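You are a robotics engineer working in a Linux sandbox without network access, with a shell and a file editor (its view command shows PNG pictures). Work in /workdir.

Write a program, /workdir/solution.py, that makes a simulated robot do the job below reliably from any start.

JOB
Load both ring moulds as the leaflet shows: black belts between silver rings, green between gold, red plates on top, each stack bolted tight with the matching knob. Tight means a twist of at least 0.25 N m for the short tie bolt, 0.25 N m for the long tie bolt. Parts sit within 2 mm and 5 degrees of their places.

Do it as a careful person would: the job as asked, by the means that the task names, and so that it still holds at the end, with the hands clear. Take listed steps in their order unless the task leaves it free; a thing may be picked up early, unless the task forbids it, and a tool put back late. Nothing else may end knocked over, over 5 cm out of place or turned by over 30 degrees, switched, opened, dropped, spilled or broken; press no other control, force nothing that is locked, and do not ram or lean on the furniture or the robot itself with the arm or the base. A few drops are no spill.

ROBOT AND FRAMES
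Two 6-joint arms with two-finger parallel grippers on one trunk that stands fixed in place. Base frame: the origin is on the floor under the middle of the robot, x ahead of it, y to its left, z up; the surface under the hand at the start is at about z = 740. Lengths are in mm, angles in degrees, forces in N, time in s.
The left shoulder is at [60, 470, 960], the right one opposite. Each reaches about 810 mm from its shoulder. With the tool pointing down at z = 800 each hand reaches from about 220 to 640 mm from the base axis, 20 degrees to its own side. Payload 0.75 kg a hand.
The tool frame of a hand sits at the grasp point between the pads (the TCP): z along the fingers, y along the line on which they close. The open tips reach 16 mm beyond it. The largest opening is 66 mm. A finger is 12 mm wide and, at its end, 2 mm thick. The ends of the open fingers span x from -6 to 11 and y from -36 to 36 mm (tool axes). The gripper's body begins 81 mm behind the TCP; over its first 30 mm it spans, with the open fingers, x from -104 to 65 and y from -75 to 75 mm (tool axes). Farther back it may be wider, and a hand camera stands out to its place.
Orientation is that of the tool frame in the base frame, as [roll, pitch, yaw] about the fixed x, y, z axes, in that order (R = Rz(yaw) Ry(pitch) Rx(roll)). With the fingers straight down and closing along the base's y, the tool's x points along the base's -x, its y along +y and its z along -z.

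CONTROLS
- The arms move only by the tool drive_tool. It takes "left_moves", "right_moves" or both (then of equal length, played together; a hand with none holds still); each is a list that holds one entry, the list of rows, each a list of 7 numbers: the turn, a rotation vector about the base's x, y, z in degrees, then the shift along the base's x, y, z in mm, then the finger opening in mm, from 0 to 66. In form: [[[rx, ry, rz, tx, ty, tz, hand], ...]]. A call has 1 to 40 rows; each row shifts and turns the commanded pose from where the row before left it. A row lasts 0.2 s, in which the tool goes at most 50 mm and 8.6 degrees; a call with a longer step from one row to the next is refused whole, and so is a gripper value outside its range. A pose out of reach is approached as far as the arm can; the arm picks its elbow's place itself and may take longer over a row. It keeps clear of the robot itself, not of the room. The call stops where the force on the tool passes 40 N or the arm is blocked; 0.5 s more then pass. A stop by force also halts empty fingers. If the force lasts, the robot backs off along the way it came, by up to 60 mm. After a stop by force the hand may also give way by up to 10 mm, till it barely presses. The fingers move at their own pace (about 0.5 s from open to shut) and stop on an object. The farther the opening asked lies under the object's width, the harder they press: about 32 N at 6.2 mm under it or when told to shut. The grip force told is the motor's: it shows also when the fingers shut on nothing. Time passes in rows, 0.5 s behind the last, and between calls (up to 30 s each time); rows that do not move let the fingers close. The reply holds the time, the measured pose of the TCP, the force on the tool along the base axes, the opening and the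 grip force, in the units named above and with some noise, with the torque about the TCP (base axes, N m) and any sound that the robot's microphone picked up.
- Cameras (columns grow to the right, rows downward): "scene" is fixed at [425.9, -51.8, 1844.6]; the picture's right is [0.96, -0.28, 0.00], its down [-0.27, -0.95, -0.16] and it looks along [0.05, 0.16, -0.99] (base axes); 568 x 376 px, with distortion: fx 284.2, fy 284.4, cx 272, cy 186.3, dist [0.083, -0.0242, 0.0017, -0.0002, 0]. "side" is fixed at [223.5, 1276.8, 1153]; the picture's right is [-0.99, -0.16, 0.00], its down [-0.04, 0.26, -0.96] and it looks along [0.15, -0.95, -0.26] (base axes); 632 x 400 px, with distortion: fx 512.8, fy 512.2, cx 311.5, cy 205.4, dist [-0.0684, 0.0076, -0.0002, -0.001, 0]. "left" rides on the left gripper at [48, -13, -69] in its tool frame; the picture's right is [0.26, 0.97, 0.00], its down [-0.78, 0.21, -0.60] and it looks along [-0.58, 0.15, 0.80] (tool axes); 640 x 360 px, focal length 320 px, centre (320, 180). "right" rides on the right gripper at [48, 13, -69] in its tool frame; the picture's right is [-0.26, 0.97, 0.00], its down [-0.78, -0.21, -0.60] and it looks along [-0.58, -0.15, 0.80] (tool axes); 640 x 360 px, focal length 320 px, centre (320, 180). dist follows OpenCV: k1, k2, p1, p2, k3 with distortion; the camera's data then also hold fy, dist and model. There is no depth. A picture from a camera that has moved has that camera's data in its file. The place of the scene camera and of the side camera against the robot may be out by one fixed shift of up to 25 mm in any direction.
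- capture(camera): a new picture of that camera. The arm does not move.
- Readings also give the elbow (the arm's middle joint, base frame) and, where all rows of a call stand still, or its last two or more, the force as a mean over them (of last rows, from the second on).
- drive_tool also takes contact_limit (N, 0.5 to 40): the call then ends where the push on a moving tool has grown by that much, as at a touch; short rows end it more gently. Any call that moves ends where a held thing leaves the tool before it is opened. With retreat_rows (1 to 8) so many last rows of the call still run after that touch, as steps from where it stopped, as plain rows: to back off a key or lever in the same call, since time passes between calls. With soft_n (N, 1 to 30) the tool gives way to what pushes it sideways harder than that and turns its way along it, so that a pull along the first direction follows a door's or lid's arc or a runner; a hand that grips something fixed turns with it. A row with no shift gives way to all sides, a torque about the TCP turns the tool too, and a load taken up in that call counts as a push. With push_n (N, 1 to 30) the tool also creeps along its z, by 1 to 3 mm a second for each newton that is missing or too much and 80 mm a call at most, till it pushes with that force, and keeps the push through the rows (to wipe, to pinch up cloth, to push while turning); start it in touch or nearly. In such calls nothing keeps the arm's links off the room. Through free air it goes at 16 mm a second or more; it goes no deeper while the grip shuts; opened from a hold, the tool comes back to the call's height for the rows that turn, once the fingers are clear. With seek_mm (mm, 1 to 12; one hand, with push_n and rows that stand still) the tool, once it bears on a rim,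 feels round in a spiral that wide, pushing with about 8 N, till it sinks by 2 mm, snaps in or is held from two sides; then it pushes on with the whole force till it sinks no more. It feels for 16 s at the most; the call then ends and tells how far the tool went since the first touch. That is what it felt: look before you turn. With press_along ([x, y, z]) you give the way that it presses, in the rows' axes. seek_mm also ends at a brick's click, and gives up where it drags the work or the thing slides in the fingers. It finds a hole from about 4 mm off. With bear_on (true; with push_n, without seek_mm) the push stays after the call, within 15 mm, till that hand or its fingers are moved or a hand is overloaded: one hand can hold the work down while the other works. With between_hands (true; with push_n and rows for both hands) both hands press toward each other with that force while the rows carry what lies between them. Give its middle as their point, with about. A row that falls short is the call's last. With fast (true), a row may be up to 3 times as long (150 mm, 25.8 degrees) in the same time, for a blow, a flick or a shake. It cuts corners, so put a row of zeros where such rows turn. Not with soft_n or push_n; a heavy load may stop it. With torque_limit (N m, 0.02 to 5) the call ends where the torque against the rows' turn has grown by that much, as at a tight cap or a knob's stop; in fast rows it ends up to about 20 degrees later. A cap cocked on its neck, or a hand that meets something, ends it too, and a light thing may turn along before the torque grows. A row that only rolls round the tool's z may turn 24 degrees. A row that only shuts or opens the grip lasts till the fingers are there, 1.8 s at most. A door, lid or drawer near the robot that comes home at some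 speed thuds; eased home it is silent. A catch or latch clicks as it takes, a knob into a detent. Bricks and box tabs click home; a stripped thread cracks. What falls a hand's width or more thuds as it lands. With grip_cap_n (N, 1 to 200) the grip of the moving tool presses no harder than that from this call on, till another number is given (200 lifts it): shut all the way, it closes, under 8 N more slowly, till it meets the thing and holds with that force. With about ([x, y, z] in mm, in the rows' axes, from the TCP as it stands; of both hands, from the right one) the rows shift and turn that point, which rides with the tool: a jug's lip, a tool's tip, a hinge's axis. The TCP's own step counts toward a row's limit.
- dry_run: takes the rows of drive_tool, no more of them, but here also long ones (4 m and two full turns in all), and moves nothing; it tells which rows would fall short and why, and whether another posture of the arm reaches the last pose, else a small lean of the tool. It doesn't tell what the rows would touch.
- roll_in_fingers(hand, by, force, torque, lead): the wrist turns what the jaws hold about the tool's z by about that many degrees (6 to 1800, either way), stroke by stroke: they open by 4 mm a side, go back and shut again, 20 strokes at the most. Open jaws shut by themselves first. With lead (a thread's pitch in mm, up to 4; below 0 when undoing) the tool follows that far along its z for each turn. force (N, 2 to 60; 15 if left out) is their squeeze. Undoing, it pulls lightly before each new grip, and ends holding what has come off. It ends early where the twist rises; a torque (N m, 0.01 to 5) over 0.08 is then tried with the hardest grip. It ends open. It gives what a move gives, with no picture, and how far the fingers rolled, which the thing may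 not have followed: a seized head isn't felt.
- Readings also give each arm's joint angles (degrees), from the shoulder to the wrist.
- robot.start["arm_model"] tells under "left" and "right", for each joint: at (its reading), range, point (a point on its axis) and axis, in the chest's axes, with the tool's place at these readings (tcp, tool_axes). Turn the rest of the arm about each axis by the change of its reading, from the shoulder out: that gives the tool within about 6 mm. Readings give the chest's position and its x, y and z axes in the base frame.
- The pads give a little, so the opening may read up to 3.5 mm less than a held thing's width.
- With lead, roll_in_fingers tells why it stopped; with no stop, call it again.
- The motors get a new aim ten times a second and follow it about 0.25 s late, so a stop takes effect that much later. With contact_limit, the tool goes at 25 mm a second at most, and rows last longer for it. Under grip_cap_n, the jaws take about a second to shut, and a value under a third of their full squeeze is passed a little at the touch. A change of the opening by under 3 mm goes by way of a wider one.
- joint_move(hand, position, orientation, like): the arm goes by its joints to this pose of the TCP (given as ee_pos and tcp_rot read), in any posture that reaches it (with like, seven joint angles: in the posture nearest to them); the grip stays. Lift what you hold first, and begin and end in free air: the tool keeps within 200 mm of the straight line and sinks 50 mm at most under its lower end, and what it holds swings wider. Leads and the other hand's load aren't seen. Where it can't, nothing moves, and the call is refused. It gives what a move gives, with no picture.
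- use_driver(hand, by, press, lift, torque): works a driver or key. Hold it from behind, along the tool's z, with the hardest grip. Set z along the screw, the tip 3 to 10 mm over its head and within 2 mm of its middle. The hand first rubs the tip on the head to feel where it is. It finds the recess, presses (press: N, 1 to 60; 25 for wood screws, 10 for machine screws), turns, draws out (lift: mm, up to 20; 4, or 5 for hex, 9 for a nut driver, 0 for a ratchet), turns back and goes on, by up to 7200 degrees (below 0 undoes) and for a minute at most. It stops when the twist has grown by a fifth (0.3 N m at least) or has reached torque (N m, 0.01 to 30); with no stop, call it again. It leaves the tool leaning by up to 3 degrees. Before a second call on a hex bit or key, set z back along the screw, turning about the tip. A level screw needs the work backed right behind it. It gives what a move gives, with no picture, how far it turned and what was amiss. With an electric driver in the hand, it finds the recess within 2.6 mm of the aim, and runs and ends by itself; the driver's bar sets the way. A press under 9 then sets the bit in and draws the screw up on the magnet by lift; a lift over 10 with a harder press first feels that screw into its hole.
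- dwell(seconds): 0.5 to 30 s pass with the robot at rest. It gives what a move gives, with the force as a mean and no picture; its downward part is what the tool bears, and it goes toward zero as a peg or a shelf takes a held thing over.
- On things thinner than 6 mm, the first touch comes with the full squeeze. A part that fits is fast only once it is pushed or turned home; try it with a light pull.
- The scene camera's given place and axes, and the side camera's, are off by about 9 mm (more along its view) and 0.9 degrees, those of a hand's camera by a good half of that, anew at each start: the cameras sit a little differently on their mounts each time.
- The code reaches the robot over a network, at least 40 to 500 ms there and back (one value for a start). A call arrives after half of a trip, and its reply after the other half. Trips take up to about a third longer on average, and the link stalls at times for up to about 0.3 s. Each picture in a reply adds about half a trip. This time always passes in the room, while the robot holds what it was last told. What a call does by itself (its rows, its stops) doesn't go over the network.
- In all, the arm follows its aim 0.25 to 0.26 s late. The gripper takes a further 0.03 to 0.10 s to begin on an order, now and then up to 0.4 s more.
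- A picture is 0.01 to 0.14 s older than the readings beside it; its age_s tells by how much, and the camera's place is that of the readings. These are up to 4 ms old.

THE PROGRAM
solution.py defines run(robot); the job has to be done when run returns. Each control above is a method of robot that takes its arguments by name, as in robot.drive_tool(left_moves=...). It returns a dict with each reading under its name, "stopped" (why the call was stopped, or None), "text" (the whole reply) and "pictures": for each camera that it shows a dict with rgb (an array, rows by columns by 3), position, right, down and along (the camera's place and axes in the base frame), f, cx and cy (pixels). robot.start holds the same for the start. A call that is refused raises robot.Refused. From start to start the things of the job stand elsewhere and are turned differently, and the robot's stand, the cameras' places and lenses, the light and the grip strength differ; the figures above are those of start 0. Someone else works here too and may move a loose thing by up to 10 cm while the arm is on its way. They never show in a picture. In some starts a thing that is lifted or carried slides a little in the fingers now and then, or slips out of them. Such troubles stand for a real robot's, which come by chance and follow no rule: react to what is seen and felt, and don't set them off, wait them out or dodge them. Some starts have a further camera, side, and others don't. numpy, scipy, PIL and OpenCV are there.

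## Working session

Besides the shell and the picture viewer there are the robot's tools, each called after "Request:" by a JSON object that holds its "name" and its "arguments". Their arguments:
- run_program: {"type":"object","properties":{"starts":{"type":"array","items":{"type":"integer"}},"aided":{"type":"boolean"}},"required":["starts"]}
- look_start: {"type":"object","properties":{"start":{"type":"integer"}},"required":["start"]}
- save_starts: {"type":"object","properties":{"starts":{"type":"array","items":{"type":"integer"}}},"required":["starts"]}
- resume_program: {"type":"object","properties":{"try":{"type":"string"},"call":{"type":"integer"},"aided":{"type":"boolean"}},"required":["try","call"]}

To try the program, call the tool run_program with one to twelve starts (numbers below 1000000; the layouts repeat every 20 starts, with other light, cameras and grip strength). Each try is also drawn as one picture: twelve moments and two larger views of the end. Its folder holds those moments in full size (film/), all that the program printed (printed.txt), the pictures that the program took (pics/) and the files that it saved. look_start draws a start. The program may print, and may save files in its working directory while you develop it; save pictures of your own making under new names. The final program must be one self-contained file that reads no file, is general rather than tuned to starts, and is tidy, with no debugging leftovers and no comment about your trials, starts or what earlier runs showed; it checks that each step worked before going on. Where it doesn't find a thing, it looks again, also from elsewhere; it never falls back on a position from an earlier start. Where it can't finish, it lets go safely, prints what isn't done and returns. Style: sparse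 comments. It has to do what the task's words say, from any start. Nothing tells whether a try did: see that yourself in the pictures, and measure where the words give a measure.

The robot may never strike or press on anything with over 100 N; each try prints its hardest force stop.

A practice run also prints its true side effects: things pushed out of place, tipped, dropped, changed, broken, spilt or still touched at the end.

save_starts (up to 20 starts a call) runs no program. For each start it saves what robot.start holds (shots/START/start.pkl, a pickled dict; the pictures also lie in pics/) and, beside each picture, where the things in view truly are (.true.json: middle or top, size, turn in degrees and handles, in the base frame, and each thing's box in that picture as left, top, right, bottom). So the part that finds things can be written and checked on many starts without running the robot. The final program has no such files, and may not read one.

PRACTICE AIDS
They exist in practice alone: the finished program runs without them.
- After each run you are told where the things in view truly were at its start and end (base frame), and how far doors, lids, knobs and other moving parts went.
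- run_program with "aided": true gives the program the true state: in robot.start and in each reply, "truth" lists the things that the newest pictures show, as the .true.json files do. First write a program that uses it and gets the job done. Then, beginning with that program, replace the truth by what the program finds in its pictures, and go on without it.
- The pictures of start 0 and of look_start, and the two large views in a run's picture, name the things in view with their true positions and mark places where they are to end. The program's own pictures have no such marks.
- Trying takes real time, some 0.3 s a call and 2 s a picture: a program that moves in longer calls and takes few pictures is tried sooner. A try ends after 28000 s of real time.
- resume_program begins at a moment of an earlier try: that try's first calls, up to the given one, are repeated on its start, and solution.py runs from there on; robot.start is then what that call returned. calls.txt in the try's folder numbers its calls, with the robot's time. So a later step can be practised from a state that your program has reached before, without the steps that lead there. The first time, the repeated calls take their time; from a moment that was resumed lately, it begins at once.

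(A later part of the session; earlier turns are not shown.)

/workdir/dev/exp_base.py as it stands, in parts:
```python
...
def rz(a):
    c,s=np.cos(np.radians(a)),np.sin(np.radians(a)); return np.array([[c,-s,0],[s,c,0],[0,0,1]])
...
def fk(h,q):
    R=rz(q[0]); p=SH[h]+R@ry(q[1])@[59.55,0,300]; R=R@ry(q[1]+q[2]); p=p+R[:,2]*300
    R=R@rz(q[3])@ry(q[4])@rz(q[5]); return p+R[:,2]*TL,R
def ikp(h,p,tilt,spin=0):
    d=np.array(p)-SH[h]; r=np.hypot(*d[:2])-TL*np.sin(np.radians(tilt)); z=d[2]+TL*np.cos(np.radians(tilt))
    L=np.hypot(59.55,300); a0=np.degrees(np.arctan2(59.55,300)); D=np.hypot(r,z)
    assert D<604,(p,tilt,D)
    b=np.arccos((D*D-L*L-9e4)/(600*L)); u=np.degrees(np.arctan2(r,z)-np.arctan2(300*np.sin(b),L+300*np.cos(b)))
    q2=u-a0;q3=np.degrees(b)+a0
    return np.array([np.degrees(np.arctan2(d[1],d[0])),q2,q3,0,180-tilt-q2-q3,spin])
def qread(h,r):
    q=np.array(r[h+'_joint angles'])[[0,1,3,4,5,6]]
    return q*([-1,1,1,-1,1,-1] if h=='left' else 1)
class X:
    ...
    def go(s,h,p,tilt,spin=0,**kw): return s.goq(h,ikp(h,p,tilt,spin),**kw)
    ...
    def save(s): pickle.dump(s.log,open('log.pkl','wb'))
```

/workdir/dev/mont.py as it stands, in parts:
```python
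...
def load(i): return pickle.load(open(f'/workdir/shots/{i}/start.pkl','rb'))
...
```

Request:
{"name": "run_program", "arguments": {"starts": [0,9,4], "aided": true}}

```text
start 0: the program ran to its end; ended at 393 s after 285 calls; force stops 0; side effects: none; picture: runs/003_start0/film.png
truly, at the start (base frame, mm): narrow raw belt middle [371.0, 432.0, 744.0], turned -168.0 degrees; narrow mould ring middle [372.0, -79.0, 749.0], turned -73.0 degrees; narrow raw belt middle [673.0, -210.0, 744.0], turned -69.0 degrees; narrow mould ring middle [509.0, -252.0, 749.0], turned -96.0 degrees; narrow raw belt middle [389.0, 242.0, 744.0], turned -64.0 degrees; narrow mould ring middle [604.0, -126.0, 749.0], turned -89.0 degrees; narrow raw belt middle [396.0, 141.0, 744.0], turned -94.0 degrees; closing plate middle [493.0, 315.0, 749.0], turned -106.0 degrees; wide raw belt middle [576.0, 205.0, 746.0], turned -96.0 degrees; wide mould ring middle [520.0, -349.0, 752.0], turned -69.0 degrees; wide raw belt middle [503.0, 433.0, 746.0], turned -84.0 degrees; wide mould ring middle [376.0, -223.0, 752.0], turned -91.0 degrees; wide raw belt middle [417.0, -326.0, 746.0], turned -72.0 degrees; wide mould ring middle [503.0, -121.0, 752.0], turned -118.0 degrees; wide raw belt middle [584.0, 294.0, 746.0], turned -92.0 degrees; closing plate middle [386.0, 336.0, 749.0], turned -64.0 degrees
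truly, at the end (base frame, mm): narrow raw belt middle [371.0, 432.0, 744.0], turned -168.0 degrees; narrow mould ring middle [372.0, -79.0, 749.0], turned -73.0 degrees; narrow raw belt middle [673.0, -210.0, 744.0], turned -69.0 degrees; narrow mould ring middle [509.0, -252.0, 749.0], turned -96.0 degrees; narrow raw belt middle [389.0, 242.0, 744.0], turned -64.0 degrees; narrow mould ring middle [604.0, -126.0, 749.0], turned -89.0 degrees; narrow raw belt middle [396.0, 141.0, 744.0], turned -94.0 degrees; closing plate middle [493.0, 315.0, 749.0], turned -106.0 degrees; wide raw belt middle [576.0, 205.0, 746.0], turned -96.0 degrees; wide mould ring middle [520.0, -349.0, 752.0], turned -69.0 degrees; wide raw belt middle [503.0, 433.0, 746.0], turned -84.0 degrees; wide mould ring middle [376.0, -223.0, 752.0], turned -91.0 degrees; wide raw belt middle [417.0, -326.0, 746.0], turned -72.0 degrees; wide mould ring middle [503.0, -121.0, 752.0], turned -118.0 degrees; wide raw belt middle [584.0, 294.0, 746.0], turned -92.0 degrees; closing plate middle [386.0, 336.0, 749.0], turned -64.0 degrees

start 9: the program ran to its end; ended at 370 s after 285 calls; force stops 0; side effects: none; picture: runs/003_start9/film.png
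truly, at the start (base frame, mm): narrow raw belt middle [413.0, 351.0, 744.0], turned -106.0 degrees; narrow mould ring middle [507.0, -173.0, 749.0], turned -98.0 degrees; narrow raw belt middle [597.0, -227.0, 744.0], turned -93.0 degrees; narrow mould ring middle [489.0, -255.0, 749.0], turned -95.0 degrees; narrow raw belt middle [421.0, 170.0, 744.0], turned -98.0 degrees; narrow mould ring middle [684.0, -179.0, 749.0], turned 124.0 degrees; narrow raw belt middle [551.0, 185.0, 744.0], turned -92.0 degrees; closing plate middle [554.0, 271.0, 749.0], turned -78.0 degrees; wide raw belt middle [682.0, 145.0, 746.0], turned -103.0 degrees; wide mould ring middle [558.0, -404.0, 752.0], turned -109.0 degrees; wide raw belt middle [554.0, 363.0, 746.0], turned -99.0 degrees; wide mould ring middle [401.0, -273.0, 752.0], turned -93.0 degrees; wide raw belt middle [453.0, -382.0, 746.0], turned -105.0 degrees; wide mould ring middle [474.0, -75.0, 752.0], turned -108.0 degrees; wide raw belt middle [672.0, 232.0, 746.0], turned -74.0 degrees; closing plate middle [458.0, 263.0, 749.0], turned 179.0 degrees
truly, at the end (base frame, mm): narrow raw belt middle [413.0, 351.0, 744.0], turned -106.0 degrees; narrow mould ring middle [507.0, -173.0, 749.0], turned -98.0 degrees; narrow raw belt middle [597.0, -227.0, 744.0], turned -93.0 degrees; narrow mould ring middle [489.0, -255.0, 749.0], turned -95.0 degrees; narrow raw belt middle [421.0, 170.0, 744.0], turned -98.0 degrees; narrow mould ring middle [684.0, -179.0, 749.0], turned 124.0 degrees; narrow raw belt middle [551.0, 185.0, 744.0], turned -92.0 degrees; closing plate middle [554.0, 271.0, 749.0], turned -78.0 degrees; wide raw belt middle [682.0, 145.0, 746.0], turned -103.0 degrees; wide mould ring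 middle [558.0, -404.0, 752.0], turned -109.0 degrees; wide raw belt middle [554.0, 363.0, 746.0], turned -99.0 degrees; wide mould ring middle [401.0, -273.0, 752.0], turned -93.0 degrees; wide raw belt middle [453.0, -382.0, 746.0], turned -105.0 degrees; wide mould ring middle [474.0, -75.0, 752.0], turned -108.0 degrees; wide raw belt middle [672.0, 232.0, 746.0], turned -74.0 degrees; closing plate middle [458.0, 263.0, 749.0], turned 179.0 degrees

start 4: the program ran to its end; ended at 478 s after 285 calls; force stops 0; side effects: none; picture: runs/003_start4/film.png
truly, at the start (base frame, mm): narrow raw belt middle [357.0, 275.0, 744.0], turned -74.0 degrees; narrow mould ring middle [409.0, -139.0, 749.0], turned -109.0 degrees; narrow raw belt middle [604.0, -372.0, 744.0], turned -92.0 degrees; narrow mould ring middle [485.0, -352.0, 749.0], turned -90.0 degrees; narrow raw belt middle [374.0, -33.0, 744.0], turned -81.0 degrees; narrow mould ring middle [601.0, -293.0, 749.0], turned -88.0 degrees; narrow raw belt middle [457.0, 70.0, 744.0], turned -78.0 degrees; closing plate middle [488.0, 154.0, 749.0], turned -96.0 degrees; wide raw belt middle [591.0, 72.0, 746.0], turned -104.0 degrees; wide mould ring middle [502.0, -456.0, 752.0], turned -70.0 degrees; wide raw belt middle [484.0, 253.0, 746.0], turned -102.0 degrees; wide mould ring middle [388.0, -361.0, 752.0], turned 109.0 degrees; wide raw belt middle [391.0, -451.0, 746.0], turned -65.0 degrees; wide mould ring middle [509.0, -257.0, 752.0], turned -98.0 degrees; wide raw belt middle [670.0, 194.0, 746.0], turned 10.0 degrees; closing plate middle [375.0, 179.0, 749.0], turned 17.0 degrees
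truly, at the end (base frame, mm): narrow raw belt middle [357.0, 275.0, 744.0], turned -74.0 degrees; narrow mould ring middle [409.0, -139.0, 749.0], turned -109.0 degrees; narrow raw belt middle [604.0, -372.0, 744.0], turned -92.0 degrees; narrow mould ring middle [485.0, -352.0, 749.0], turned -90.0 degrees; narrow raw belt middle [374.0, -33.0, 744.0], turned -81.0 degrees; narrow mould ring middle [601.0, -293.0, 749.0], turned -88.0 degrees; narrow raw belt middle [457.0, 70.0, 744.0], turned -78.0 degrees; closing plate middle [488.0, 154.0, 749.0], turned -96.0 degrees; wide raw belt middle [591.0, 72.0, 746.0], turned -104.0 degrees; wide mould ring middle [502.0, -456.0, 752.0], turned -70.0 degrees; wide raw belt middle [484.0, 253.0, 746.0], turned -102.0 degrees; wide mould ring middle [388.0, -361.0, 752.0], turned 109.0 degrees; wide raw belt middle [391.0, -451.0, 746.0], turned -65.0 degrees; wide mould ring middle [509.0, -257.0, 752.0], turned -98.0 degrees; wide raw belt middle [670.0, 194.0, 746.0], turned 10.0 degrees; closing plate middle [375.0, 179.0, 749.0], turned 17.0 degrees
```

```bash
ls /workdir/runs; df -h /workdir | tail -1
```

```text
002_start0
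003_start0
003_start4
003_start9
/dev/vda        252G  1.8G   80G   3% /
```

```bash
cd /workdir; ls -l --time-style=full-iso runs/003_start*/log.pkl; cat > dev/an1.py <<'E'
import sys; sys.path.insert(0,'/workdir/dev')
from exp_base import *
np.set_printoptions(precision=2,suppress=True,linewidth=200)
from scipy.optimize import least_squares
def qfine(h,r):
    q0=qread(h,r); p=np.array(r[h+'_ee_pos']); R=Rot.from_euler('xyz',r[h+'_tcp_rot'],degrees=True).as_matrix()
    def f(q):
        a,B=fk(h,q); return np.r_[(a-p)/.1,Rot.from_matrix(B@R.T).as_rotvec(degrees=True)/.05,(q-q0)/.05]
    s=least_squares(f,q0); return s.x,s.fun
if __name__=='__main__':
  for n in(0,9,4):
    L=pickle.load(open(f'runs/003_start{n}/log.pkl','rb'))
    print(n,np.mean([e['t'] for e in L if e['kind']=='move']),np.mean([e['t'] for e in L if e['kind']=='pic']))
    F=np.array([qfine(e['h'],e['r'])[1] for e in L if e['kind']=='move']);print(F.mean(0),F.std(0))
    D=np.array([np.r_[fk(e['h'],qread(e['h'],e['r']))[0]-e['r'][e['h']+'_ee_pos']] for e in L if e['kind']=='move']);print(D.mean(0),D.std(0))
    if n==0:
      for e in L:
        if e['kind']=='move' and e['tag']=='' and e['h']=='left': print(e['qc'],qfine(e['h'],e['r'])[0]-e['qc'])
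    for j in range(6):
        E=[e for e in L if e['kind']=='move' and e['tag']==f'j{j}']
        c=np.array([e['qc'][j] for e in E]); m=np.array([qfine('right',e['r'])[0] for e in E])
        if n==0: print(j,'cmd ',c-c[-1])
        print(j,'meas',m[:,j]-c[-1], m.std(0))
E
python3 dev/an1.py
```

```text
-rw-r--r-- 1 agent agent 61235949 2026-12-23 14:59:17.290673194 +0000 runs/003_start0/log.pkl
-rw-r--r-- 1 agent agent 61236179 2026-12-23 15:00:19.710675475 +0000 runs/003_start4/log.pkl
-rw-r--r-- 1 agent agent 61236008 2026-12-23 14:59:12.478673018 +0000 runs/003_start9/log.pkl
0 1.6045086444026293 1.1426942458097962
[ 0.12  0.03  0.04 -0.29  0.36  0.25 -0.09 -0.2  -0.05  0.2  -0.3   0.23] [0.26 0.27 0.18 0.6  0.52 0.52 0.57 0.59 0.54 0.39 0.38 0.42]
[-0.08 -0.03 -0.12] [0.25 0.26 0.33]
[ 10.49 -18.06 131.     0.    57.06   0.  ] [ 0.1   0.31 -0.66 -0.31  0.49  0.38]
[-23.55   8.11 106.64   0.    50.25   0.  ] [ 0.16 -0.53  1.14 -0.22 -0.18  0.08]
[-23.55   8.11 106.64   0.    50.25   0.  ] [ 0.19 -0.43  1.02 -0.21 -0.18  0.09]
[-23.55   8.11 106.64   0.    50.25   0.  ] [ 0.17 -0.43  0.96 -0.35 -0.48  0.27]
[-23.55   8.11 106.64   0.    50.25   0.  ] [ 0.18 -0.4   0.9  -0.31 -0.46  0.26]
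[-23.55   8.11 106.64   0.    50.25   0.  ] [ 0.26 -0.41  0.88 -0.4  -0.45  0.58]
[-23.55   8.11 106.64   0.    50.25   0.  ] [ 0.26 -0.42  0.87 -0.32 -0.49  0.5 ]
[-23.55   8.11 106.64   0.    50.25   0.  ] [ 0.25 -0.35  0.8  -0.58 -0.47  0.68]
[-45.36  61.48  33.84  12.38  84.1   18.8 ] [ 0.14 -0.5   1.66 -0.65 -0.78  0.2 ]
[-35.16  20.31 108.76 -14.92  18.2   18.95] [-0.04  1.03 -0.14 -0.57  0.4   0.67]
[-46.32  51.36  47.7    5.12  79.95 -22.54] [ 0.2  -0.53  1.5  -0.31 -0.87  0.2 ]
[-37.51  25.37 104.17   5.57  15.56  28.85] [ 0.31  1.09 -0.15 -3.02  0.44  3.1 ]
[-35.59  35.81  77.4    0.76  62.07  13.29] [ 0.2  -0.59  1.2  -0.66 -0.4   0.82]
[-46.45  16.35 108.58   2.15  22.37  -8.53] [ 0.3   1.08 -0.21 -0.64  0.09  0.63]
[-43.6   24.51  99.35  -8.19  42.44  23.42] [ 0.14 -0.53  0.94 -0.62 -0.14  0.55]
[-49.01  42.79  61.87  11.29  47.79 -15.64] [ 0.11 -0.48  1.62 -0.5  -0.9   0.43]
[-54.85  27.89  97.33  -8.08  39.02  17.78] [ 0.38  1.07  0.28 -0.92 -0.11  1.  ]
[-53.62  30.93  89.38  -6.04  56.52   4.82] [ 0.2  -0.73  1.42 -0.27 -0.66  0.35]
[-46.16  50.42  42.45   3.87  74.35 -23.67] [-0.09 -0.33  1.35  0.03 -0.74  0.13]
[-37.61  44.68  53.86   3.61  63.97  -4.49] [ 0.33  1.82 -0.27 -0.51  0.22  0.38]
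[-24.26  29.87  91.22   0.88  32.39  -0.15] [ 0.25  1.38 -0.19 -0.99  0.19  1.25]
[-40.11  36.15  74.77 -11.55  44.19  25.92] [ 0.31  0.01  0.68 -0.79  0.2   0.88]
[-27.83  31.23  75.92  14.44  72.34  21.82] [ 0.42  1.5  -0.1  -1.03  0.13  0.99]
[-42.99  50.35  46.7   -0.6   51.81  19.34] [ 0.25  0.55 -0.26 -0.92  0.8   0.84]
[-32.91   7.23 107.05   0.    55.72   0.  ] [-0.02  1.35 -0.73 -0.4   0.05  0.3 ]
[ 10.49 -18.06 131.     0.    57.06   0.  ] [-0.35  0.17 -0.74 -0.31  0.54 -0.15]
0 cmd  [ 0.3   0.6   0.9   1.2   1.05  0.9   0.75  0.6   0.45  0.3   0.15  0.   -0.15 -0.3  -0.45 -0.6  -0.9  -1.2  -1.5  -1.2  -0.9  -0.6  -0.3   0.  ]
0 meas [-0.4   0.01  0.38  0.71  0.7   0.59  0.6   0.45  0.17  0.08 -0.16 -0.25 -0.39 -0.7  -0.85 -0.86 -1.28 -1.63 -1.74 -1.74 -1.54 -1.13 -0.94 -0.54] [0.79 0.06 0.06 0.25 0.15 0.29]
1 cmd  [ 0.3   0.6   0.9   1.2   1.05  0.9   0.75  0.6   0.45  0.3   0.15  0.   -0.15 -0.3  -0.45 -0.6  -0.9  -1.2  -1.5  -1.2  -0.9  -0.6  -0.3   0.  ]
1 meas [-0.55 -0.52 -0.51 -0.2  -0.1  -0.09 -0.08 -0.1  -0.12 -0.14 -0.13 -0.15 -0.17 -0.2  -0.28 -0.28 -0.46 -0.51 -0.99 -1.03 -1.05 -1.05 -1.04 -1.03] [0.01 0.37 0.1  0.24 0.21 0.37]
2 cmd  [ 0.3   0.6   0.9   1.2   1.05  0.9   0.75  0.6   0.45  0.3   0.15  0.   -0.15 -0.3  -0.45 -0.6  -0.9  -1.2  -1.5  -1.2  -0.9  -0.6  -0.3   0.  ]
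2 meas [1.26 1.48 1.96 1.99 2.01 1.99 1.99 2.02 2.   1.67 1.2  1.19 1.2  1.14 1.11 1.08 1.04 0.9  0.13 0.15 0.5  0.71 0.9  1.02] [0.02 0.05 0.57 0.18 0.21 0.24]
3 cmd  [ 0.6  1.2  1.8  2.4  2.1  1.8  1.5  1.2  0.9  0.6  0.3  0.  -0.3 -0.6 -0.9 -1.2 -1.8 -2.4 -3.  -2.4 -1.8 -1.2 -0.6  0. ]
3 meas [ 2.62  3.31  3.42  4.48  4.48  4.4   4.4   4.12  3.22  3.22  3.03  3.03  2.5   1.91  1.91  1.32  1.18  0.6  -0.31  0.    0.58  1.82  1.51  2.21] [0.01 0.02 0.16 1.41 0.22 0.27]
4 cmd  [ 0.6  1.2  1.8  2.4  2.1  1.8  1.5  1.2  0.9  0.6  0.3  0.  -0.3 -0.6 -0.9 -1.2 -1.8 -2.4 -3.  -2.4 -1.8 -1.2 -0.6  0. ]
4 meas [ 0.54  1.04  1.83  1.94  2.03  1.73  1.73  1.43  1.27  0.36  0.36  0.02  0.03 -0.18 -0.45 -1.23 -1.52 -2.36 -2.61 -2.46 -1.66 -1.86 -0.97 -0.33] [0.01 0.04 0.1  0.26 1.47 0.36]
5 cmd  [ 0.8  1.6  2.4  3.2  2.8  2.4  2.   1.6  1.2  0.8  0.4  0.  -0.4 -0.8 -1.2 -1.6 -2.4 -3.2 -4.  -3.2 -2.4 -1.6 -0.8  0. ]
5 meas [-1.71 -0.48 -0.1   0.52  1.04  0.52  0.03 -0.38 -0.39 -1.16 -1.19 -2.1  -2.06 -3.27 -3.27 -3.5  -4.59 -5.19 -6.28 -5.89 -4.7  -3.98 -3.37 -1.77] [0.01 0.02 0.07 0.19 0.17 2.11]
9 1.5855988926357694 1.1293505060261693
[ 0.11  0.02  0.06 -0.24  0.35  0.28 -0.11 -0.06  0.01  0.18 -0.27  0.25] [0.26 0.25 0.16 0.55 0.52 0.53 0.61 0.58 0.51 0.41 0.38 0.43]
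[-0.04  0.01 -0.03] [0.28 0.27 0.33]
0 meas [-0.25  0.05  0.22  0.73  0.73  0.72  0.48  0.32  0.13  0.04 -0.05 -0.24 -0.47 -0.51 -0.67 -0.91 -1.29 -1.41 -1.78 -1.78 -1.67 -1.2  -0.87 -0.5 ] [0.78 0.06 0.07 0.21 0.01 0.24]
1 meas [-0.26 -0.28 -0.23  0.02  0.03  0.07  0.07  0.08  0.06  0.06  0.04  0.05  0.04  0.01 -0.01 -0.08 -0.1  -0.34 -0.77 -0.78 -0.8  -0.81 -0.81 -0.81] [0.01 0.35 0.12 0.18 0.17 0.16]
2 meas [1.33 1.52 2.02 2.24 2.28 2.25 2.1  2.09 2.07 1.98 1.53 1.47 1.44 1.1  0.73 0.7  0.69 0.56 0.18 0.19 0.38 0.63 0.59 1.08] [0.02 0.06 0.7  0.18 0.17 0.13]
3 meas [ 2.72  2.91  4.23  4.24  4.02  4.12  4.01  4.01  2.92  3.02  2.82  2.41  2.22  1.91  1.73  1.62  1.1  -0.18 -0.81 -0.1   0.43  0.81  1.62  2.09] [0.01 0.02 0.17 1.46 0.14 0.24]
4 meas [-0.24  0.66  1.23  1.54  1.61  1.92  1.36  1.36  0.84  0.84  0.31 -0.25 -0.25 -0.85 -0.85 -1.35 -1.86 -2.25 -2.56 -2.65 -2.65 -1.47 -1.47 -0.83] [0.01 0.03 0.12 0.19 1.46 0.19]
5 meas [-1.91 -0.89  0.08  0.18  0.18  0.21 -0.21 -0.6  -0.98 -1.4  -1.78 -2.37 -2.37 -2.75 -3.17 -3.78 -4.88 -5.47 -6.59 -6.49 -4.58 -4.09 -2.87 -2.38] [0.01 0.02 0.05 0.14 0.17 2.05]
4 1.848115258746677 1.3044967212896237
[ 0.14  0.06  0.05 -0.28  0.33  0.23 -0.1  -0.1   0.08  0.2  -0.22  0.23] [0.24 0.23 0.16 0.58 0.52 0.52 0.62 0.52 0.51 0.4  0.38 0.41]
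[-0.01  0.02 -0.03] [0.26 0.29 0.33]
0 meas [-0.1   0.29  0.5   0.7   0.72  0.72  0.58  0.29  0.22  0.23 -0.07 -0.21 -0.36 -0.51 -0.71 -0.75 -1.09 -1.37 -1.68 -1.69 -1.31 -1.13 -0.78 -0.49] [0.76 0.05 0.18 0.25 0.22 0.3 ]
1 meas [-0.16 -0.11  0.2   0.52  0.55  0.59  0.59  0.62  0.62  0.58  0.57  0.54  0.51  0.47  0.44  0.4   0.35  0.32 -0.07 -0.15 -0.15 -0.17 -0.2  -0.19] [0.04 0.32 0.2  0.2  0.21 0.22]
2 meas [0.81 1.4  1.79 2.09 2.09 1.73 1.69 1.66 1.61 1.37 1.2  1.18 1.03 0.73 0.64 0.6  0.57 0.43 0.09 0.04 0.1  0.42 0.59 0.86] [0.02 0.05 0.62 0.15 0.23 0.15]
3 meas [ 2.21  2.4   2.83  3.91  3.93  3.66  3.64  3.33  2.65  2.37  2.33  2.22  1.61  1.61  0.9   0.64  0.02 -0.31 -0.49 -0.61  0.34  0.29  1.13  1.7 ] [0.02 0.02 0.07 1.4  0.11 0.25]
4 meas [-0.37  0.23  1.32  1.72  1.82  1.86  1.36  1.26  0.34  0.34  0.34 -0.35 -0.35 -1.06 -1.06 -1.86 -1.77 -2.48 -3.28 -3.35 -2.64 -2.28 -1.64 -1.14] [0.01 0.02 0.1  0.16 1.6  0.17]
5 meas [-1.09 -0.28  0.34  1.69  0.79  0.78  0.79  0.01  0.03 -1.01 -1.11 -1.48 -1.86 -2.19 -2.7  -3.69 -4.37 -4.96 -5.89 -5.1  -4.28 -3.01 -2.99 -1.69] [0.01 0.03 0.24 0.22 0.22 2.09]
```

```bash
cd /workdir; python3 -c "import matplotlib; print(matplotlib.__version__)"; cat > dev/an2.py <<'E'
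from an1 import *
L=pickle.load(open(f'/workdir/runs/003_start4/log.pkl','rb'))
for e in [e for e in L if e['kind']=='move' and e['tag'] in('j5','j4')][14:]:
    r=e['r'];h='right';R=Rot.from_euler('xyz',r[h+'_tcp_rot'],degrees=True).as_matrix()
    A=rz(e['qc'][0])
    print(e['qc'][4:],A.T@(r[h+'_ee_pos']-e['cmd'][0]),A.T@Rot.from_matrix(R@e['cmd'][1].T).as_rotvec(degrees=True),qfine(h,r)[0]-e['qc'],(A.T@r[h+'_mean force']).round(1),A.T@r[h+'_moment'])
print(e['qc'])
E
python3 dev/an2.py
```

```text
[32.95  0.  ] [-6.37 -0.14 -5.95] [0.72 0.9  0.44] [-0.37 -0.09  1.21  1.89 -0.16 -2.01] [-2.  -0.1 -0.2] [ 0.03  0.   -0.02]
[32.65  0.  ] [-5.12 -0.21 -5.51] [0.72 0.5  0.35] [-0.36 -0.1   1.27  1.82 -0.66 -1.88] [ 3.6 -0.2  0.5] [ 0.03  0.2  -0.02]
[32.05  0.  ] [-5.86  0.07 -5.44] [0.81 0.9  0.3 ] [-0.34 -0.06  1.01  1.92  0.03 -1.87] [-5.7  0.1  0.4] [-0.07 -0.01  0.02]
[31.45  0.  ] [-5.46 -0.07 -5.29] [0.8  0.8  0.31] [-0.35 -0.06  1.    1.92 -0.08 -1.88] [-2.2 -0.3  1.2] [ 0.04  0.18 -0.03]
[30.85  0.  ] [-4.77  0.07 -4.97] [0.8  0.6  0.32] [-0.33 -0.06  0.99  1.93 -0.28 -1.88] [-1.1 -0.   1.3] [ 0.06  0.13 -0.04]
[31.45  0.  ] [-2.91  0.07 -4.19] [ 0.8  -0.    0.31] [-0.33 -0.04  1.02  1.93 -0.95 -1.88] [ 1.5 -0.3  0.5] [0.02 0.04 0.01]
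[32.05  0.  ] [-3.6   0.49 -4.54] [0.89 0.1  0.35] [-0.34 -0.06  1.08  2.19 -0.84 -2.09] [ 1.5  0.1 -0.6] [-0.04 -0.19  0.03]
[32.65  0.  ] [-3.   -0.21 -4.41] [ 0.72 -0.1   0.25] [-0.34 -0.06  1.11  1.8  -1.08 -1.78] [ 1.3 -0.4 -0.1] [ 0.05 -0.18 -0.04]
[33.25  0.  ] [-3.09 -0.07 -4.39] [ 0.9  -0.    0.23] [-0.36 -0.06  1.11  1.92 -1.04 -1.79] [ 1.8 -0.1 -0.5] [-0.08 -0.13  0.04]
[33.85  0.  ] [-3.46 -0.64 -4.9 ] [ 0.63 -0.    0.1 ] [-0.34 -0.06  1.22  1.48 -1.14 -1.39] [ 4.1 -0.1 -0.5] [ 0.03 -0.08 -0.02]
[33.85  0.8 ] [-5.59  0.35 -5.9 ] [0.85 0.68 0.37] [-0.33 -0.06  1.21  1.91 -0.45 -1.89] [-5.  0.  0.] [ 0.06 -0.23 -0.04]
[33.85  1.6 ] [-5.37  0.28 -5.7 ] [0.8  0.67 0.42] [-0.32 -0.06  1.19  1.83 -0.45 -1.88] [-1.7 -0.4 -0.3] [ 0.06 -0.05  0.02]
[33.85  2.4 ] [-5.23  0.28 -5.6 ] [0.64 0.55 0.53] [-0.32 -0.06  1.18  1.81 -0.49 -2.06] [ 2.2 -0.1  0.3] [ 0.04  0.21 -0.06]
[33.85  3.2 ] [-5.16 -0.21 -5.6 ] [0.59 0.62 0.28] [-0.3  -0.04  1.13  1.48 -0.44 -1.51] [-1.9  0.  -0.4] [-0.06 -0.01  0.02]
[33.85  2.8 ] [-4.81  0.85 -5.5 ] [0.93 0.52 0.4 ] [-0.31 -0.03  1.13  2.09 -0.54 -2.01] [2.1 0.1 0.4] [-0.01  0.11  0.03]
[33.85  2.4 ] [-5.09  0.   -5.5 ] [0.74 0.54 0.27] [-0.32 -0.06  1.16  1.68 -0.53 -1.62] [-2.  0.  0.] [ 0.04 -0.2  -0.01]
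[33.85  2.  ] [-5.02  0.07 -5.5 ] [ 0.9   0.55 -0.09] [-0.31 -0.05  1.15  1.68 -0.53 -1.21] [-1.9 -0.  -0.4] [ 0.06 -0.21 -0.02]
[33.85  1.6 ] [-4.95  0.28 -5.4 ] [0.89 0.56 0.16] [-0.32 -0.05  1.14  1.81 -0.52 -1.59] [-1.2  0.  -0.1] [-0.09  0.01  0.04]
[33.85  1.2 ] [-4.95 -0.57 -5.4 ] [0.68 0.48 0.03] [-0.31 -0.05  1.12  1.34 -0.49 -1.17] [-1.9 -0.3 -0.2] [ 0.07 -0.2  -0.05]
[33.85  0.8 ] [-5.16  0.78 -5.5 ] [0.94 0.58 0.31] [-0.3  -0.04  1.11  1.99 -0.39 -1.81] [ 1.6  0.2 -0.3] [-0.06  0.16  0.05]
[33.85  0.4 ] [-5.73  0.07 -5.8 ] [0.75 0.79 0.18] [-0.31 -0.04  1.12  1.67 -0.25 -1.51] [-3.2 -0.1 -0.4] [ 0.04 -0.21 -0.09]
[33.85  0.  ] [-5.44  0.07 -5.6 ] [0.82 0.7  0.18] [-0.31 -0.05  1.1   1.64 -0.29 -1.48] [-0.5  0.   0.4] [ 0.02  0.18 -0.02]
[33.85 -0.4 ] [-5.16  0.07 -5.4 ] [0.8  0.6  0.13] [-0.31 -0.04  1.07  1.64 -0.35 -1.46] [-0.7 -0.   0.3] [-0.03  0.18 -0.02]
[33.85 -0.8 ] [-4.88 -0.07 -5.1 ] [0.79 0.61 0.08] [-0.32 -0.05  1.03  1.61 -0.34 -1.39] [-0.2  0.3  0.7] [ 0.05  0.21 -0.02]
[33.85 -1.2 ] [-5.59 -0.07 -5.5 ] [0.67 0.91 0.29] [-0.3  -0.03  0.99  1.5  -0.05 -1.5 ] [-3.3  0.1 -0.3] [ 0.06  0.21 -0.04]
[33.85 -1.6 ] [-5.73  1.06 -5.3 ] [0.93 0.82 0.47] [-0.3  -0.06  1.03  2.11 -0.06 -2.09] [-3.3  0.1  0.1] [-0.06 -0.08  0.02]
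[33.85 -2.4 ] [-5.02  0.92 -5.2 ] [0.99 0.72 0.32] [-0.32 -0.01  0.94  2.12 -0.15 -1.97] [1.5 0.3 0.4] [-0.06  0.16  0.07]
[33.85 -3.2 ] [-3.96  0.28 -3.8 ] [0.86 0.71 0.28] [-0.33  0.01  0.59  1.84  0.14 -1.76] [-5.6  0.1  0.2] [ 0.08 -0.21 -0.02]
[33.85 -4.  ] [-3.25  0.57 -3.3 ] [1.02 0.51 0.27] [-0.35 -0.    0.59  2.1  -0.05 -1.89] [ 0.1 -0.   0. ] [-0.04 -0.14  0.03]
[33.85 -3.2 ] [-3.68 -0.14 -3.6 ] [0.68 0.6  0.5 ] [-0.34  0.    0.6   1.7   0.04 -1.9 ] [-3.9 -0.2  0.3] [ 0.06 -0.2  -0.04]
[33.85 -2.4 ] [-3.25  0.42 -3.2 ] [0.81 0.51 0.44] [-0.31 -0.01  0.59  1.83 -0.04 -1.88] [-1.2  0.2  0.6] [-0.08 -0.11  0.03]
[33.85 -1.6 ] [-3.32 -0.64 -3.3 ] [0.66 0.51 0.25] [-0.33 -0.    0.56  1.41  0.01 -1.41] [-2.6 -0.3  0.4] [ 0.06 -0.21 -0.04]
[33.85 -0.8 ] [-3.25  0.57 -3.5 ] [0.78 0.51 0.68] [-0.32  0.04  0.52  1.93  0.03 -2.19] [-0.1 -0.   0.7] [-0.04  0.11  0.07]
[33.85  0.  ] [-3.18 -0.49 -4.  ] [0.63 0.3  0.39] [-0.34  0.03  0.72  1.53 -0.37 -1.69] [ 4.3 -0.2  0.4] [0.07 0.24 0.03]
[45.   40.06 81.09  0.   33.85  0.  ]Traceback (most recent call last):
  File "<string>", line 1, in <module>
    import matplotlib; print(matplotlib.__version__)
    ^^^^^^^^^^^^^^^^^
ModuleNotFoundError: No module named 'matplotlib'
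```

```bash
cd /workdir; cat dev/exp_base.py - > solution.py <<'E'
def run(robot):
    x=X(robot); h='right'
    def rec(tag,r): x.r=r; x.log.append(dict(kind='move',h=h,tag=tag,qc=x.q[h],cmd=x.cmd[h],r=r,t=0))
    try:
        x.go('left',[330,520,950],10)
        x.go(h,[470,-60,850],25)
        for i in range(8): rec('dwell',robot.dwell(seconds=0.5))
        for i in range(12): rec('row1',robot.drive_tool(right_moves=[[[0]*6+[66]]]))
        for i in range(6): rec('dwell',robot.dwell(seconds=0.5))
        for i in range(8): rec('row8',robot.drive_tool(right_moves=[[[0]*6+[66]]*8]))
        for i in range(5): rec('other',robot.drive_tool(left_moves=[[[0]*5+[3,66]]]))
        for i in range(8): rec('tiny',robot.drive_tool(right_moves=[[[0]*5+[.01,66]]]))
        p,R=x.cmd[h]
        for i in range(6): rec('jm',robot.joint_move(hand=h,position=[float(v) for v in p],orientation=[float(v) for v in Rot.from_matrix(R).as_euler('xyz',degrees=True)]))
        print(x.r['text'][-300:])
        for i in range(5): rec('row1',robot.drive_tool(right_moves=[[[0]*6+[66]]]))
        print(robot.dry_run(right_moves=[[[0,0,0,400,0,0,66]]]))
    finally: x.save()
E
```

```text
(no output)
```

Request:
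{"name": "run_program", "arguments": {"starts": [9], "aided": true}}

```text
start 9: the program ran to its end; ended at 68 s after 61 calls; force stops 0; side effects: none; picture: runs/004_start9/film.png
truly, at the start (base frame, mm): narrow raw belt middle [413.0, 351.0, 744.0], turned -106.0 degrees; narrow mould ring middle [507.0, -173.0, 749.0], turned -98.0 degrees; narrow raw belt middle [597.0, -227.0, 744.0], turned -93.0 degrees; narrow mould ring middle [489.0, -255.0, 749.0], turned -95.0 degrees; narrow raw belt middle [421.0, 170.0, 744.0], turned -98.0 degrees; narrow mould ring middle [684.0, -179.0, 749.0], turned 124.0 degrees; narrow raw belt middle [551.0, 185.0, 744.0], turned -92.0 degrees; closing plate middle [554.0, 271.0, 749.0], turned -78.0 degrees; wide raw belt middle [682.0, 145.0, 746.0], turned -103.0 degrees; wide mould ring middle [558.0, -404.0, 752.0], turned -109.0 degrees; wide raw belt middle [554.0, 363.0, 746.0], turned -99.0 degrees; wide mould ring middle [401.0, -273.0, 752.0], turned -93.0 degrees; wide raw belt middle [453.0, -382.0, 746.0], turned -105.0 degrees; wide mould ring middle [474.0, -75.0, 752.0], turned -108.0 degrees; wide raw belt middle [672.0, 232.0, 746.0], turned -74.0 degrees; closing plate middle [458.0, 263.0, 749.0], turned 179.0 degrees
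truly, at the end (base frame, mm): narrow raw belt middle [413.0, 351.0, 744.0], turned -106.0 degrees; narrow mould ring middle [507.0, -173.0, 749.0], turned -98.0 degrees; narrow raw belt middle [597.0, -227.0, 744.0], turned -93.0 degrees; narrow mould ring middle [489.0, -255.0, 749.0], turned -95.0 degrees; narrow raw belt middle [421.0, 170.0, 744.0], turned -98.0 degrees; narrow mould ring middle [684.0, -179.0, 749.0], turned 124.0 degrees; narrow raw belt middle [551.0, 185.0, 744.0], turned -92.0 degrees; closing plate middle [554.0, 271.0, 749.0], turned -78.0 degrees; wide raw belt middle [682.0, 145.0, 746.0], turned -103.0 degrees; wide mould ring middle [558.0, -404.0, 752.0], turned -109.0 degrees; wide raw belt middle [554.0, 363.0, 746.0], turned -99.0 degrees; wide mould ring middle [401.0, -273.0, 752.0], turned -93.0 degrees; wide raw belt middle [453.0, -382.0, 746.0], turned -105.0 degrees; wide mould ring middle [474.0, -75.0, 752.0], turned -108.0 degrees; wide raw belt middle [672.0, 232.0, 746.0], turned -74.0 degrees; closing plate middle [458.0, 263.0, 749.0], turned 179.0 degrees
ort': 'row 1 (row 1: joint 2 at its end (1 is at the shoulder); short by 260.0 mm and 0.0 degrees; no clear posture reaches the last pose from here)', 'truth': [{'name': 'narrow raw belt', 'centre': [413.0, 351.0, 744.0], 'size': [57.0, 57.0, 8.0], 'yaw': -106.0, 'tilt': 0, 'foot_top_z': [740.0, 748.0]}, {'name': 'narrow mould ring', 'centre': [507.0, -173.0, 749.0], 'size': [59.0, 59.0, 19.0], 'yaw': -98.0, 'tilt': 0, 'foot_top_z': [740.0, 759.0]}, {'name': 'narrow raw belt', 'centre': [597.0, -227.0, 744.0], 'size': [57.0, 57.0, 8.0], 'yaw': -93.0, 'tilt': 0, 'foot_top_z': [740.0, 748.0]}, {'name': 'narrow mould ring', 'centre': [489.0, -255.0, 749.0], 'size': [59.0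, 59.0, 19.0], 'yaw': -95.0, 'tilt': 0, 'foot_top_z': [740.0, 759.0]}, {'name': 'narrow raw belt', 'centre': [421.0, 170.0, 744.0], 'size': [57.0, 57.0, 8.0], 'yaw': -98.0, 'tilt': 0, 'foot_top_z': [740.0, 748.0]}, {'name': 'narrow mould ring', 'centre': [684.0, -179.0, 749.0], 'size': [59.0, 59.0, 19.0], 'yaw': 124.0, 'tilt': 0, 'foot_top_z': [740.0, 759.0]}, {'name': 'narrow raw belt', 'centre': [551.0, 185.0, 744.0], 'size': [57.0, 57.0, 8.0], 'yaw': -92.0, 'tilt': 0, 'foot_top_z': [740.0, 748.0]}, {'name': 'closing plate', 'centre': [554.0, 271.0, 749.0], 'size': [59.0, 59.0, 18.0], 'yaw': -78.0, 'tilt': 0, 'foot_top_z': [740.0, 758.0]}, {'name': 'wide raw belt', 'centre': [682.0, 145.0, 746.0], 'size': [57.0, 57.0, 13.0], 'yaw': -103.0, 'tilt': 0, 'foot_top_z': [740.0, 753.0]}, {'name': 'wide mould ring', 'centre': [558.0, -404.0, 752.0], 'size': [59.0, 59.0, 24.0], 'yaw': -109.0, 'tilt': 0, 'foot_top_z': [740.0, 764.0]}, {'name': 'wide raw belt', 'centre': [554.0, 363.0, 746.0], 'size': [57.0, 57.0, 13.0], 'yaw': -99.0, 'tilt': 0, 'foot_top_z': [740.0, 753.0]}, {'name': 'wide mould ring', 'centre': [401.0, -273.0, 752.0], 'size': [59.0, 59.0, 24.0], 'yaw': -93.0, 'tilt': 0, 'foot_top_z': [740.0, 764.0]}, {'name': 'wide raw belt', 'centre': [453.0, -382.0, 746.0], 'size': [57.0, 57.0, 13.0], 'yaw': -105.0, 'tilt': 0, 'foot_top_z': [740.0, 753.0]}, {'name': 'wide mould ring', 'centre': [474.0, -75.0, 752.0], 'size': [59.0, 59.0, 24.0], 'yaw': -108.0, 'tilt': 0, 'foot_top_z': [740.0, 764.0]}, {'name': 'wide raw belt', 'centre': [672.0, 232.0, 746.0], 'size': [57.0, 57.0, 13.0], 'yaw': -74.0, 'tilt': 0, 'foot_top_z': [740.0, 753.0]}, {'name': 'closing plate', 'centre': [458.0, 263.0, 749.0], 'size': [59.0, 59.0, 18.0], 'yaw': 179.0, 'tilt': 0, 'foot_top_z': [740.0, 758.0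]}], 'pictures': {}}
```

```bash
cd /workdir; cat > dev/an2.py <<'E'
from an1 import *
L=pickle.load(open(f'/workdir/runs/004_start9/log.pkl','rb'))
for e in L[1:]:
    r=e['r'];h='right';R=Rot.from_euler('xyz',r[h+'_tcp_rot'],degrees=True).as_matrix()
    A=rz(e['qc'][0])
    print(e['tag'],r['clock'],(A.T@(r[h+'_ee_pos']-e['cmd'][0])).round(1),qfine(h,r)[0]-e['qc'],(A.T@r[h+'_wrist_force']).round(0),(A.T@r[h+'_moment'])[1].round(2))
E
python3 dev/an2.py
```

```text
 7.5 [-0.9 -0.1  5.4] [-0.47 -0.68  0.13  2.12  0.49 -2.18] [ 1. -0.  3.] 0.21
dwell 8.6 [-1.1 -0.1  5. ] [-0.48 -0.66  0.16  2.12  0.48 -2.19] [ 1. -0.  2.] 0.16
dwell 9.7 [-1.1 -0.1  4.6] [-0.48 -0.6   0.13  2.12  0.51 -2.19] [ 0. -1.  3.] 0.16
dwell 10.7 [-1.3 -0.1  4.3] [-0.48 -0.59  0.15  2.12  0.5  -2.19] [0. 0. 2.] 0.22
dwell 11.8 [-1.6 -0.3  3.8] [-0.49 -0.59  0.26  2.12  0.4  -2.19] [1. 1. 1.] 0.16
dwell 12.9 [-1.7 -0.3  3.6] [-0.49 -0.57  0.27  2.12  0.43 -2.19] [-1.  0.  1.] 0.11
dwell 13.9 [-1.8 -0.3  3.3] [-0.49 -0.56  0.29  2.12  0.42 -2.19] [-0. -0.  3.] 0.09
dwell 15.0 [-1.7 -0.3  3.2] [-0.49 -0.54  0.27  2.12  0.41 -2.19] [ 0. -0.  2.] 0.14
dwell 16.1 [-1.8 -0.2  3. ] [-0.48 -0.51  0.26  2.12  0.41 -2.19] [-0.  1.  3.] 0.11
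row1 16.8 [-1.8 -0.3  2.8] [-0.49 -0.51  0.31  2.12  0.37 -2.19] [-0.  1.  2.] 0.09
row1 17.6 [-1.8 -0.3  2.7] [-0.49 -0.5   0.3   2.12  0.4  -2.19] [ 0. -0.  2.] 0.1
row1 18.4 [-2.2 -0.2  2.6] [-0.48 -0.52  0.35  2.12  0.42 -2.19] [ 1. -0.  2.] 0.18
row1 19.1 [-2.3 -0.3  2.4] [-0.49 -0.51  0.36  2.12  0.41 -2.19] [ 1. -0.  1.] 0.14
row1 19.9 [-2.3 -0.3  2.3] [-0.49 -0.5   0.36  2.12  0.4  -2.19] [ 0. -0.  1.] 0.14
row1 20.7 [-2.4 -0.3  2.1] [-0.49 -0.49  0.38  2.12  0.4  -2.19] [-0. -0.  2.] 0.16
row1 21.5 [-2.5 -0.3  2. ] [-0.49 -0.49  0.4   2.12  0.4  -2.19] [-1.  0.  0.] 0.15
row1 22.2 [-2.6 -0.2  1.8] [-0.48 -0.48  0.41  2.12  0.4  -2.19] [-0.  0.  2.] 0.14
row1 23.0 [-2.7 -0.3  1.7] [-0.49 -0.5   0.47  2.12  0.34 -2.19] [-0. -0.  2.] 0.12
row1 23.8 [-2.7 -0.3  1.6] [-0.49 -0.49  0.47  2.12  0.34 -2.19] [ 0. -1.  2.] 0.12
row1 24.6 [-2.5 -0.3  1.2] [-0.49 -0.43  0.45  2.12  0.31 -2.19] [-0.  0.  2.] 0.15
row1 25.3 [-2.5 -0.3  1.1] [-0.49 -0.41  0.44  2.12  0.31 -2.19] [0. 0. 1.] 0.13
dwell 26.4 [-2.5 -0.3  1. ] [-0.49 -0.4   0.44  2.12  0.31 -2.19] [-1. -0.  1.] 0.08
dwell 27.5 [-2.7 -0.3  0.8] [-0.49 -0.39  0.46  2.12  0.3  -2.19] [-0. -1.  2.] 0.08
dwell 28.5 [-2.7 -0.3  0.7] [-0.49 -0.38  0.46  2.12  0.3  -2.19] [-0.  0.  2.] 0.08
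dwell 29.6 [-2.8 -0.3  0.7] [-0.49 -0.4   0.48  2.12  0.31 -2.19] [-0.  0.  1.] 0.12
dwell 30.6 [-2.9 -0.2  0.6] [-0.48 -0.39  0.47  2.12  0.34 -2.19] [-1. -0.  1.] 0.09
dwell 31.7 [-2.9 -0.2  0.5] [-0.48 -0.38  0.47  2.12  0.33 -2.19] [-1.  1.  1.] 0.08
row8 33.9 [-3.  -0.3  0.3] [-0.49 -0.37  0.49  2.12  0.33 -2.19] [-1. -0.  1.] 0.07
row8 36.1 [-3.  -0.2 -0.1] [-0.48 -0.35  0.53  2.12  0.28 -2.19] [-1.  0.  1.] 0.01
row8 38.2 [-3.1 -0.3 -0.3] [-0.49 -0.32  0.52  2.12  0.28 -2.19] [-1. -1.  1.] 0.02
row8 40.4 [-3.2 -0.4 -0.5] [-0.49 -0.31  0.54  2.12  0.27 -2.2 ] [-0.  0.  1.] 0.08
row8 42.6 [-3.1 -0.1 -0.5] [-0.48 -0.3   0.51  2.12  0.3  -2.19] [0. 0. 1.] 0.01
row8 44.8 [-3.2 -0.2 -0.6] [-0.48 -0.29  0.52  2.12  0.3  -2.19] [-0.  1.  1.] 0.04
row8 46.9 [-3.2 -0.2 -0.8] [-0.48 -0.27  0.52  2.12  0.29 -2.19] [ 0. -0.  1.] 0.02
row8 49.1 [-3.3 -0.3 -0.9] [-0.49 -0.28  0.56  2.12  0.23 -2.19] [-1. -1.  1.] 0.02
other 49.9 [-3.3 -0.3 -0.9] [-0.49 -0.28  0.56  2.12  0.23 -2.19] [ 0. -0.  1.] 0.04
other 50.6 [-3.3 -0.3 -1. ] [-0.49 -0.27  0.56  2.12  0.23 -2.19] [-1.  0.  1.] 0.07
other 51.4 [-3.3 -0.2 -1. ] [-0.48 -0.28  0.57  2.12  0.23 -2.19] [-0.  0.  1.] -0.01
other 52.2 [-3.3 -0.2 -1. ] [-0.48 -0.28  0.57  2.12  0.23 -2.19] [-1.  0.  1.] -0.02
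other 53.0 [-3.3 -0.3 -1. ] [-0.49 -0.27  0.56  2.12  0.23 -2.19] [-1. -1.  1.] 0.05
tiny 53.7 [-3.3 -0.4 -1. ] [-0.49 -0.28  0.57  2.12  0.23 -2.2 ] [-0.  1.  2.] 0.06
tiny 54.5 [-3.3 -0.4 -1. ] [-0.49 -0.28  0.57  2.12  0.23 -2.2 ] [0. 1. 1.] 0.0
tiny 55.3 [-3.3 -0.4 -1.1] [-0.49 -0.27  0.57  2.12  0.23 -2.2 ] [-1. -0.  1.] 0.05
tiny 56.1 [-3.3 -0.4 -1.1] [-0.49 -0.27  0.57  2.12  0.23 -2.2 ] [-0. -0. -0.] -0.04
tiny 56.8 [-3.3 -0.4 -1.1] [-0.49 -0.27  0.57  2.12  0.23 -2.2 ] [ 0. -0.  1.] 0.01
tiny 57.6 [-3.3 -0.4 -1.2] [-0.49 -0.26  0.57  2.12  0.22 -2.2 ] [-0.  1.  1.] 0.0
tiny 58.4 [-3.3 -0.4 -1.2] [-0.49 -0.26  0.57  2.12  0.22 -2.2 ] [-1. -1.  0.] -0.0
tiny 59.1 [-3.3 -0.4 -1.2] [-0.49 -0.26  0.57  2.12  0.22 -2.2 ] [-0.  0.  1.] 0.01
jm 60.0 [-4.6 -1.3 -8. ] [-0.14  0.47  0.46  0.02  0.35 -0.07] [-9. -0.  1.] -0.23
jm 60.7 [-4.5 -1.4 -8.3] [-0.14  0.51  0.45  0.    0.33 -0.12] [-6. -0.  0.] -0.11
jm 61.5 [-4.5 -1.3 -8.3] [-0.13  0.53  0.4   0.01  0.36 -0.11] [-7. -0.  2.] -0.08
jm 62.3 [-4.3 -1.3 -8.3] [-0.13  0.55  0.35  0.01  0.4  -0.11] [-7.  0.  2.] -0.1
jm 63.1 [-4.3 -1.3 -8.3] [-0.13  0.55  0.35  0.01  0.4  -0.11] [-6. -0.  1.] -0.06
jm 63.8 [-4.2 -1.3 -8.3] [-0.12  0.57  0.33 -0.02  0.41 -0.1 ] [-5. -0.  0.] -0.08
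row1 64.6 [-4.2 -1.2 -8.3] [-0.12  0.58  0.32 -0.02  0.41 -0.09] [-5. -0.  1.] -0.05
row1 65.4 [-4.1 -1.3 -8.4] [-0.12  0.59  0.31 -0.02  0.4  -0.1 ] [-5. -1.  1.] -0.06
row1 66.2 [-4.  -1.2 -8.4] [-0.12  0.61  0.26 -0.02  0.42 -0.09] [-6.  0.  1.] -0.06
row1 66.9 [-4.  -1.2 -8.4] [-0.12  0.61  0.26 -0.02  0.42 -0.09] [-5. -0.  1.] -0.06
row1 67.7 [-4.1 -1.  -8.4] [-0.1   0.61  0.27 -0.02  0.43 -0.09] [-4.  1.  2.] -0.01
```

```bash
cd /workdir; cat dev/exp_base.py - > solution.py <<'E'
def run(robot):
    x=X(robot); h='right'
    def rec(tag,r): x.r=r; x.log.append(dict(kind='move',h=h,tag=tag,qc=x.q[h],cmd=x.cmd[h],r=r,t=0))
    try:
        x.go('left',[330,520,950],10)
        P=np.array([500,-40,850.])
        x.go(h,P,25)
        def jm(tag):
            p,R=x.cmd[h]
            rec(tag,robot.joint_move(hand=h,position=[float(v) for v in p],orientation=[float(v) for v in Rot.from_matrix(R).as_euler('xyz',degrees=True)]))
        jm('jm0')
        for d,n in((.04,1),(.1,1),(.3,1),(1,1),(3,1),(.1,10),(.3,10)):
            for i in range(8):
                s=-1 if i<4 else 1
                P[2]+=s*d*n; x.q[h]=ikp(h,P,25); x.cmd[h]=fk(h,x.q[h])
                rec(f'z{d}x{n}',robot.drive_tool(right_moves=[[[0]*5+[s*d,66]]*n]))
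        for i in range(8):
            s=-1 if i<4 else 1
            P[2]+=s*3; x.q[h]=ikp(h,P,25); x.cmd[h]=fk(h,x.q[h]); jm('jm3')
        for i in range(8):
            s=-1 if i%2==0 else 1
            P[2]+=s*30; x.go(h,P,25,tag='big',still=0)
        for i in range(8):
            s=-1 if i%2==0 else 1
            P[2]+=s*30; x.q[h]=ikp(h,P,25); x.cmd[h]=fk(h,x.q[h]); jm('jm30')
    finally: x.save()
E
```

```text
(no output)
```

Request:
{"name": "run_program", "arguments": {"starts": [9], "aided": true}}

```text
start 9: the program ran to its end; ended at 100 s after 83 calls; force stops 0; side effects: none; picture: runs/005_start9/film.png
truly, at the start (base frame, mm): narrow raw belt middle [413.0, 351.0, 744.0], turned -106.0 degrees; narrow mould ring middle [507.0, -173.0, 749.0], turned -98.0 degrees; narrow raw belt middle [597.0, -227.0, 744.0], turned -93.0 degrees; narrow mould ring middle [489.0, -255.0, 749.0], turned -95.0 degrees; narrow raw belt middle [421.0, 170.0, 744.0], turned -98.0 degrees; narrow mould ring middle [684.0, -179.0, 749.0], turned 124.0 degrees; narrow raw belt middle [551.0, 185.0, 744.0], turned -92.0 degrees; closing plate middle [554.0, 271.0, 749.0], turned -78.0 degrees; wide raw belt middle [682.0, 145.0, 746.0], turned -103.0 degrees; wide mould ring middle [558.0, -404.0, 752.0], turned -109.0 degrees; wide raw belt middle [554.0, 363.0, 746.0], turned -99.0 degrees; wide mould ring middle [401.0, -273.0, 752.0], turned -93.0 degrees; wide raw belt middle [453.0, -382.0, 746.0], turned -105.0 degrees; wide mould ring middle [474.0, -75.0, 752.0], turned -108.0 degrees; wide raw belt middle [672.0, 232.0, 746.0], turned -74.0 degrees; closing plate middle [458.0, 263.0, 749.0], turned 179.0 degrees
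truly, at the end (base frame, mm): narrow raw belt middle [413.0, 351.0, 744.0], turned -106.0 degrees; narrow mould ring middle [507.0, -173.0, 749.0], turned -98.0 degrees; narrow raw belt middle [597.0, -227.0, 744.0], turned -93.0 degrees; narrow mould ring middle [489.0, -255.0, 749.0], turned -95.0 degrees; narrow raw belt middle [421.0, 170.0, 744.0], turned -98.0 degrees; narrow mould ring middle [684.0, -179.0, 749.0], turned 124.0 degrees; narrow raw belt middle [551.0, 185.0, 744.0], turned -92.0 degrees; closing plate middle [554.0, 271.0, 749.0], turned -78.0 degrees; wide raw belt middle [682.0, 145.0, 746.0], turned -103.0 degrees; wide mould ring middle [558.0, -404.0, 752.0], turned -109.0 degrees; wide raw belt middle [554.0, 363.0, 746.0], turned -99.0 degrees; wide mould ring middle [401.0, -273.0, 752.0], turned -93.0 degrees; wide raw belt middle [453.0, -382.0, 746.0], turned -105.0 degrees; wide mould ring middle [440.0, 6.0, 752.0], turned -111.0 degrees; wide raw belt middle [672.0, 232.0, 746.0], turned -74.0 degrees; closing plate middle [458.0, 263.0, 749.0], turned 179.0 degrees
```

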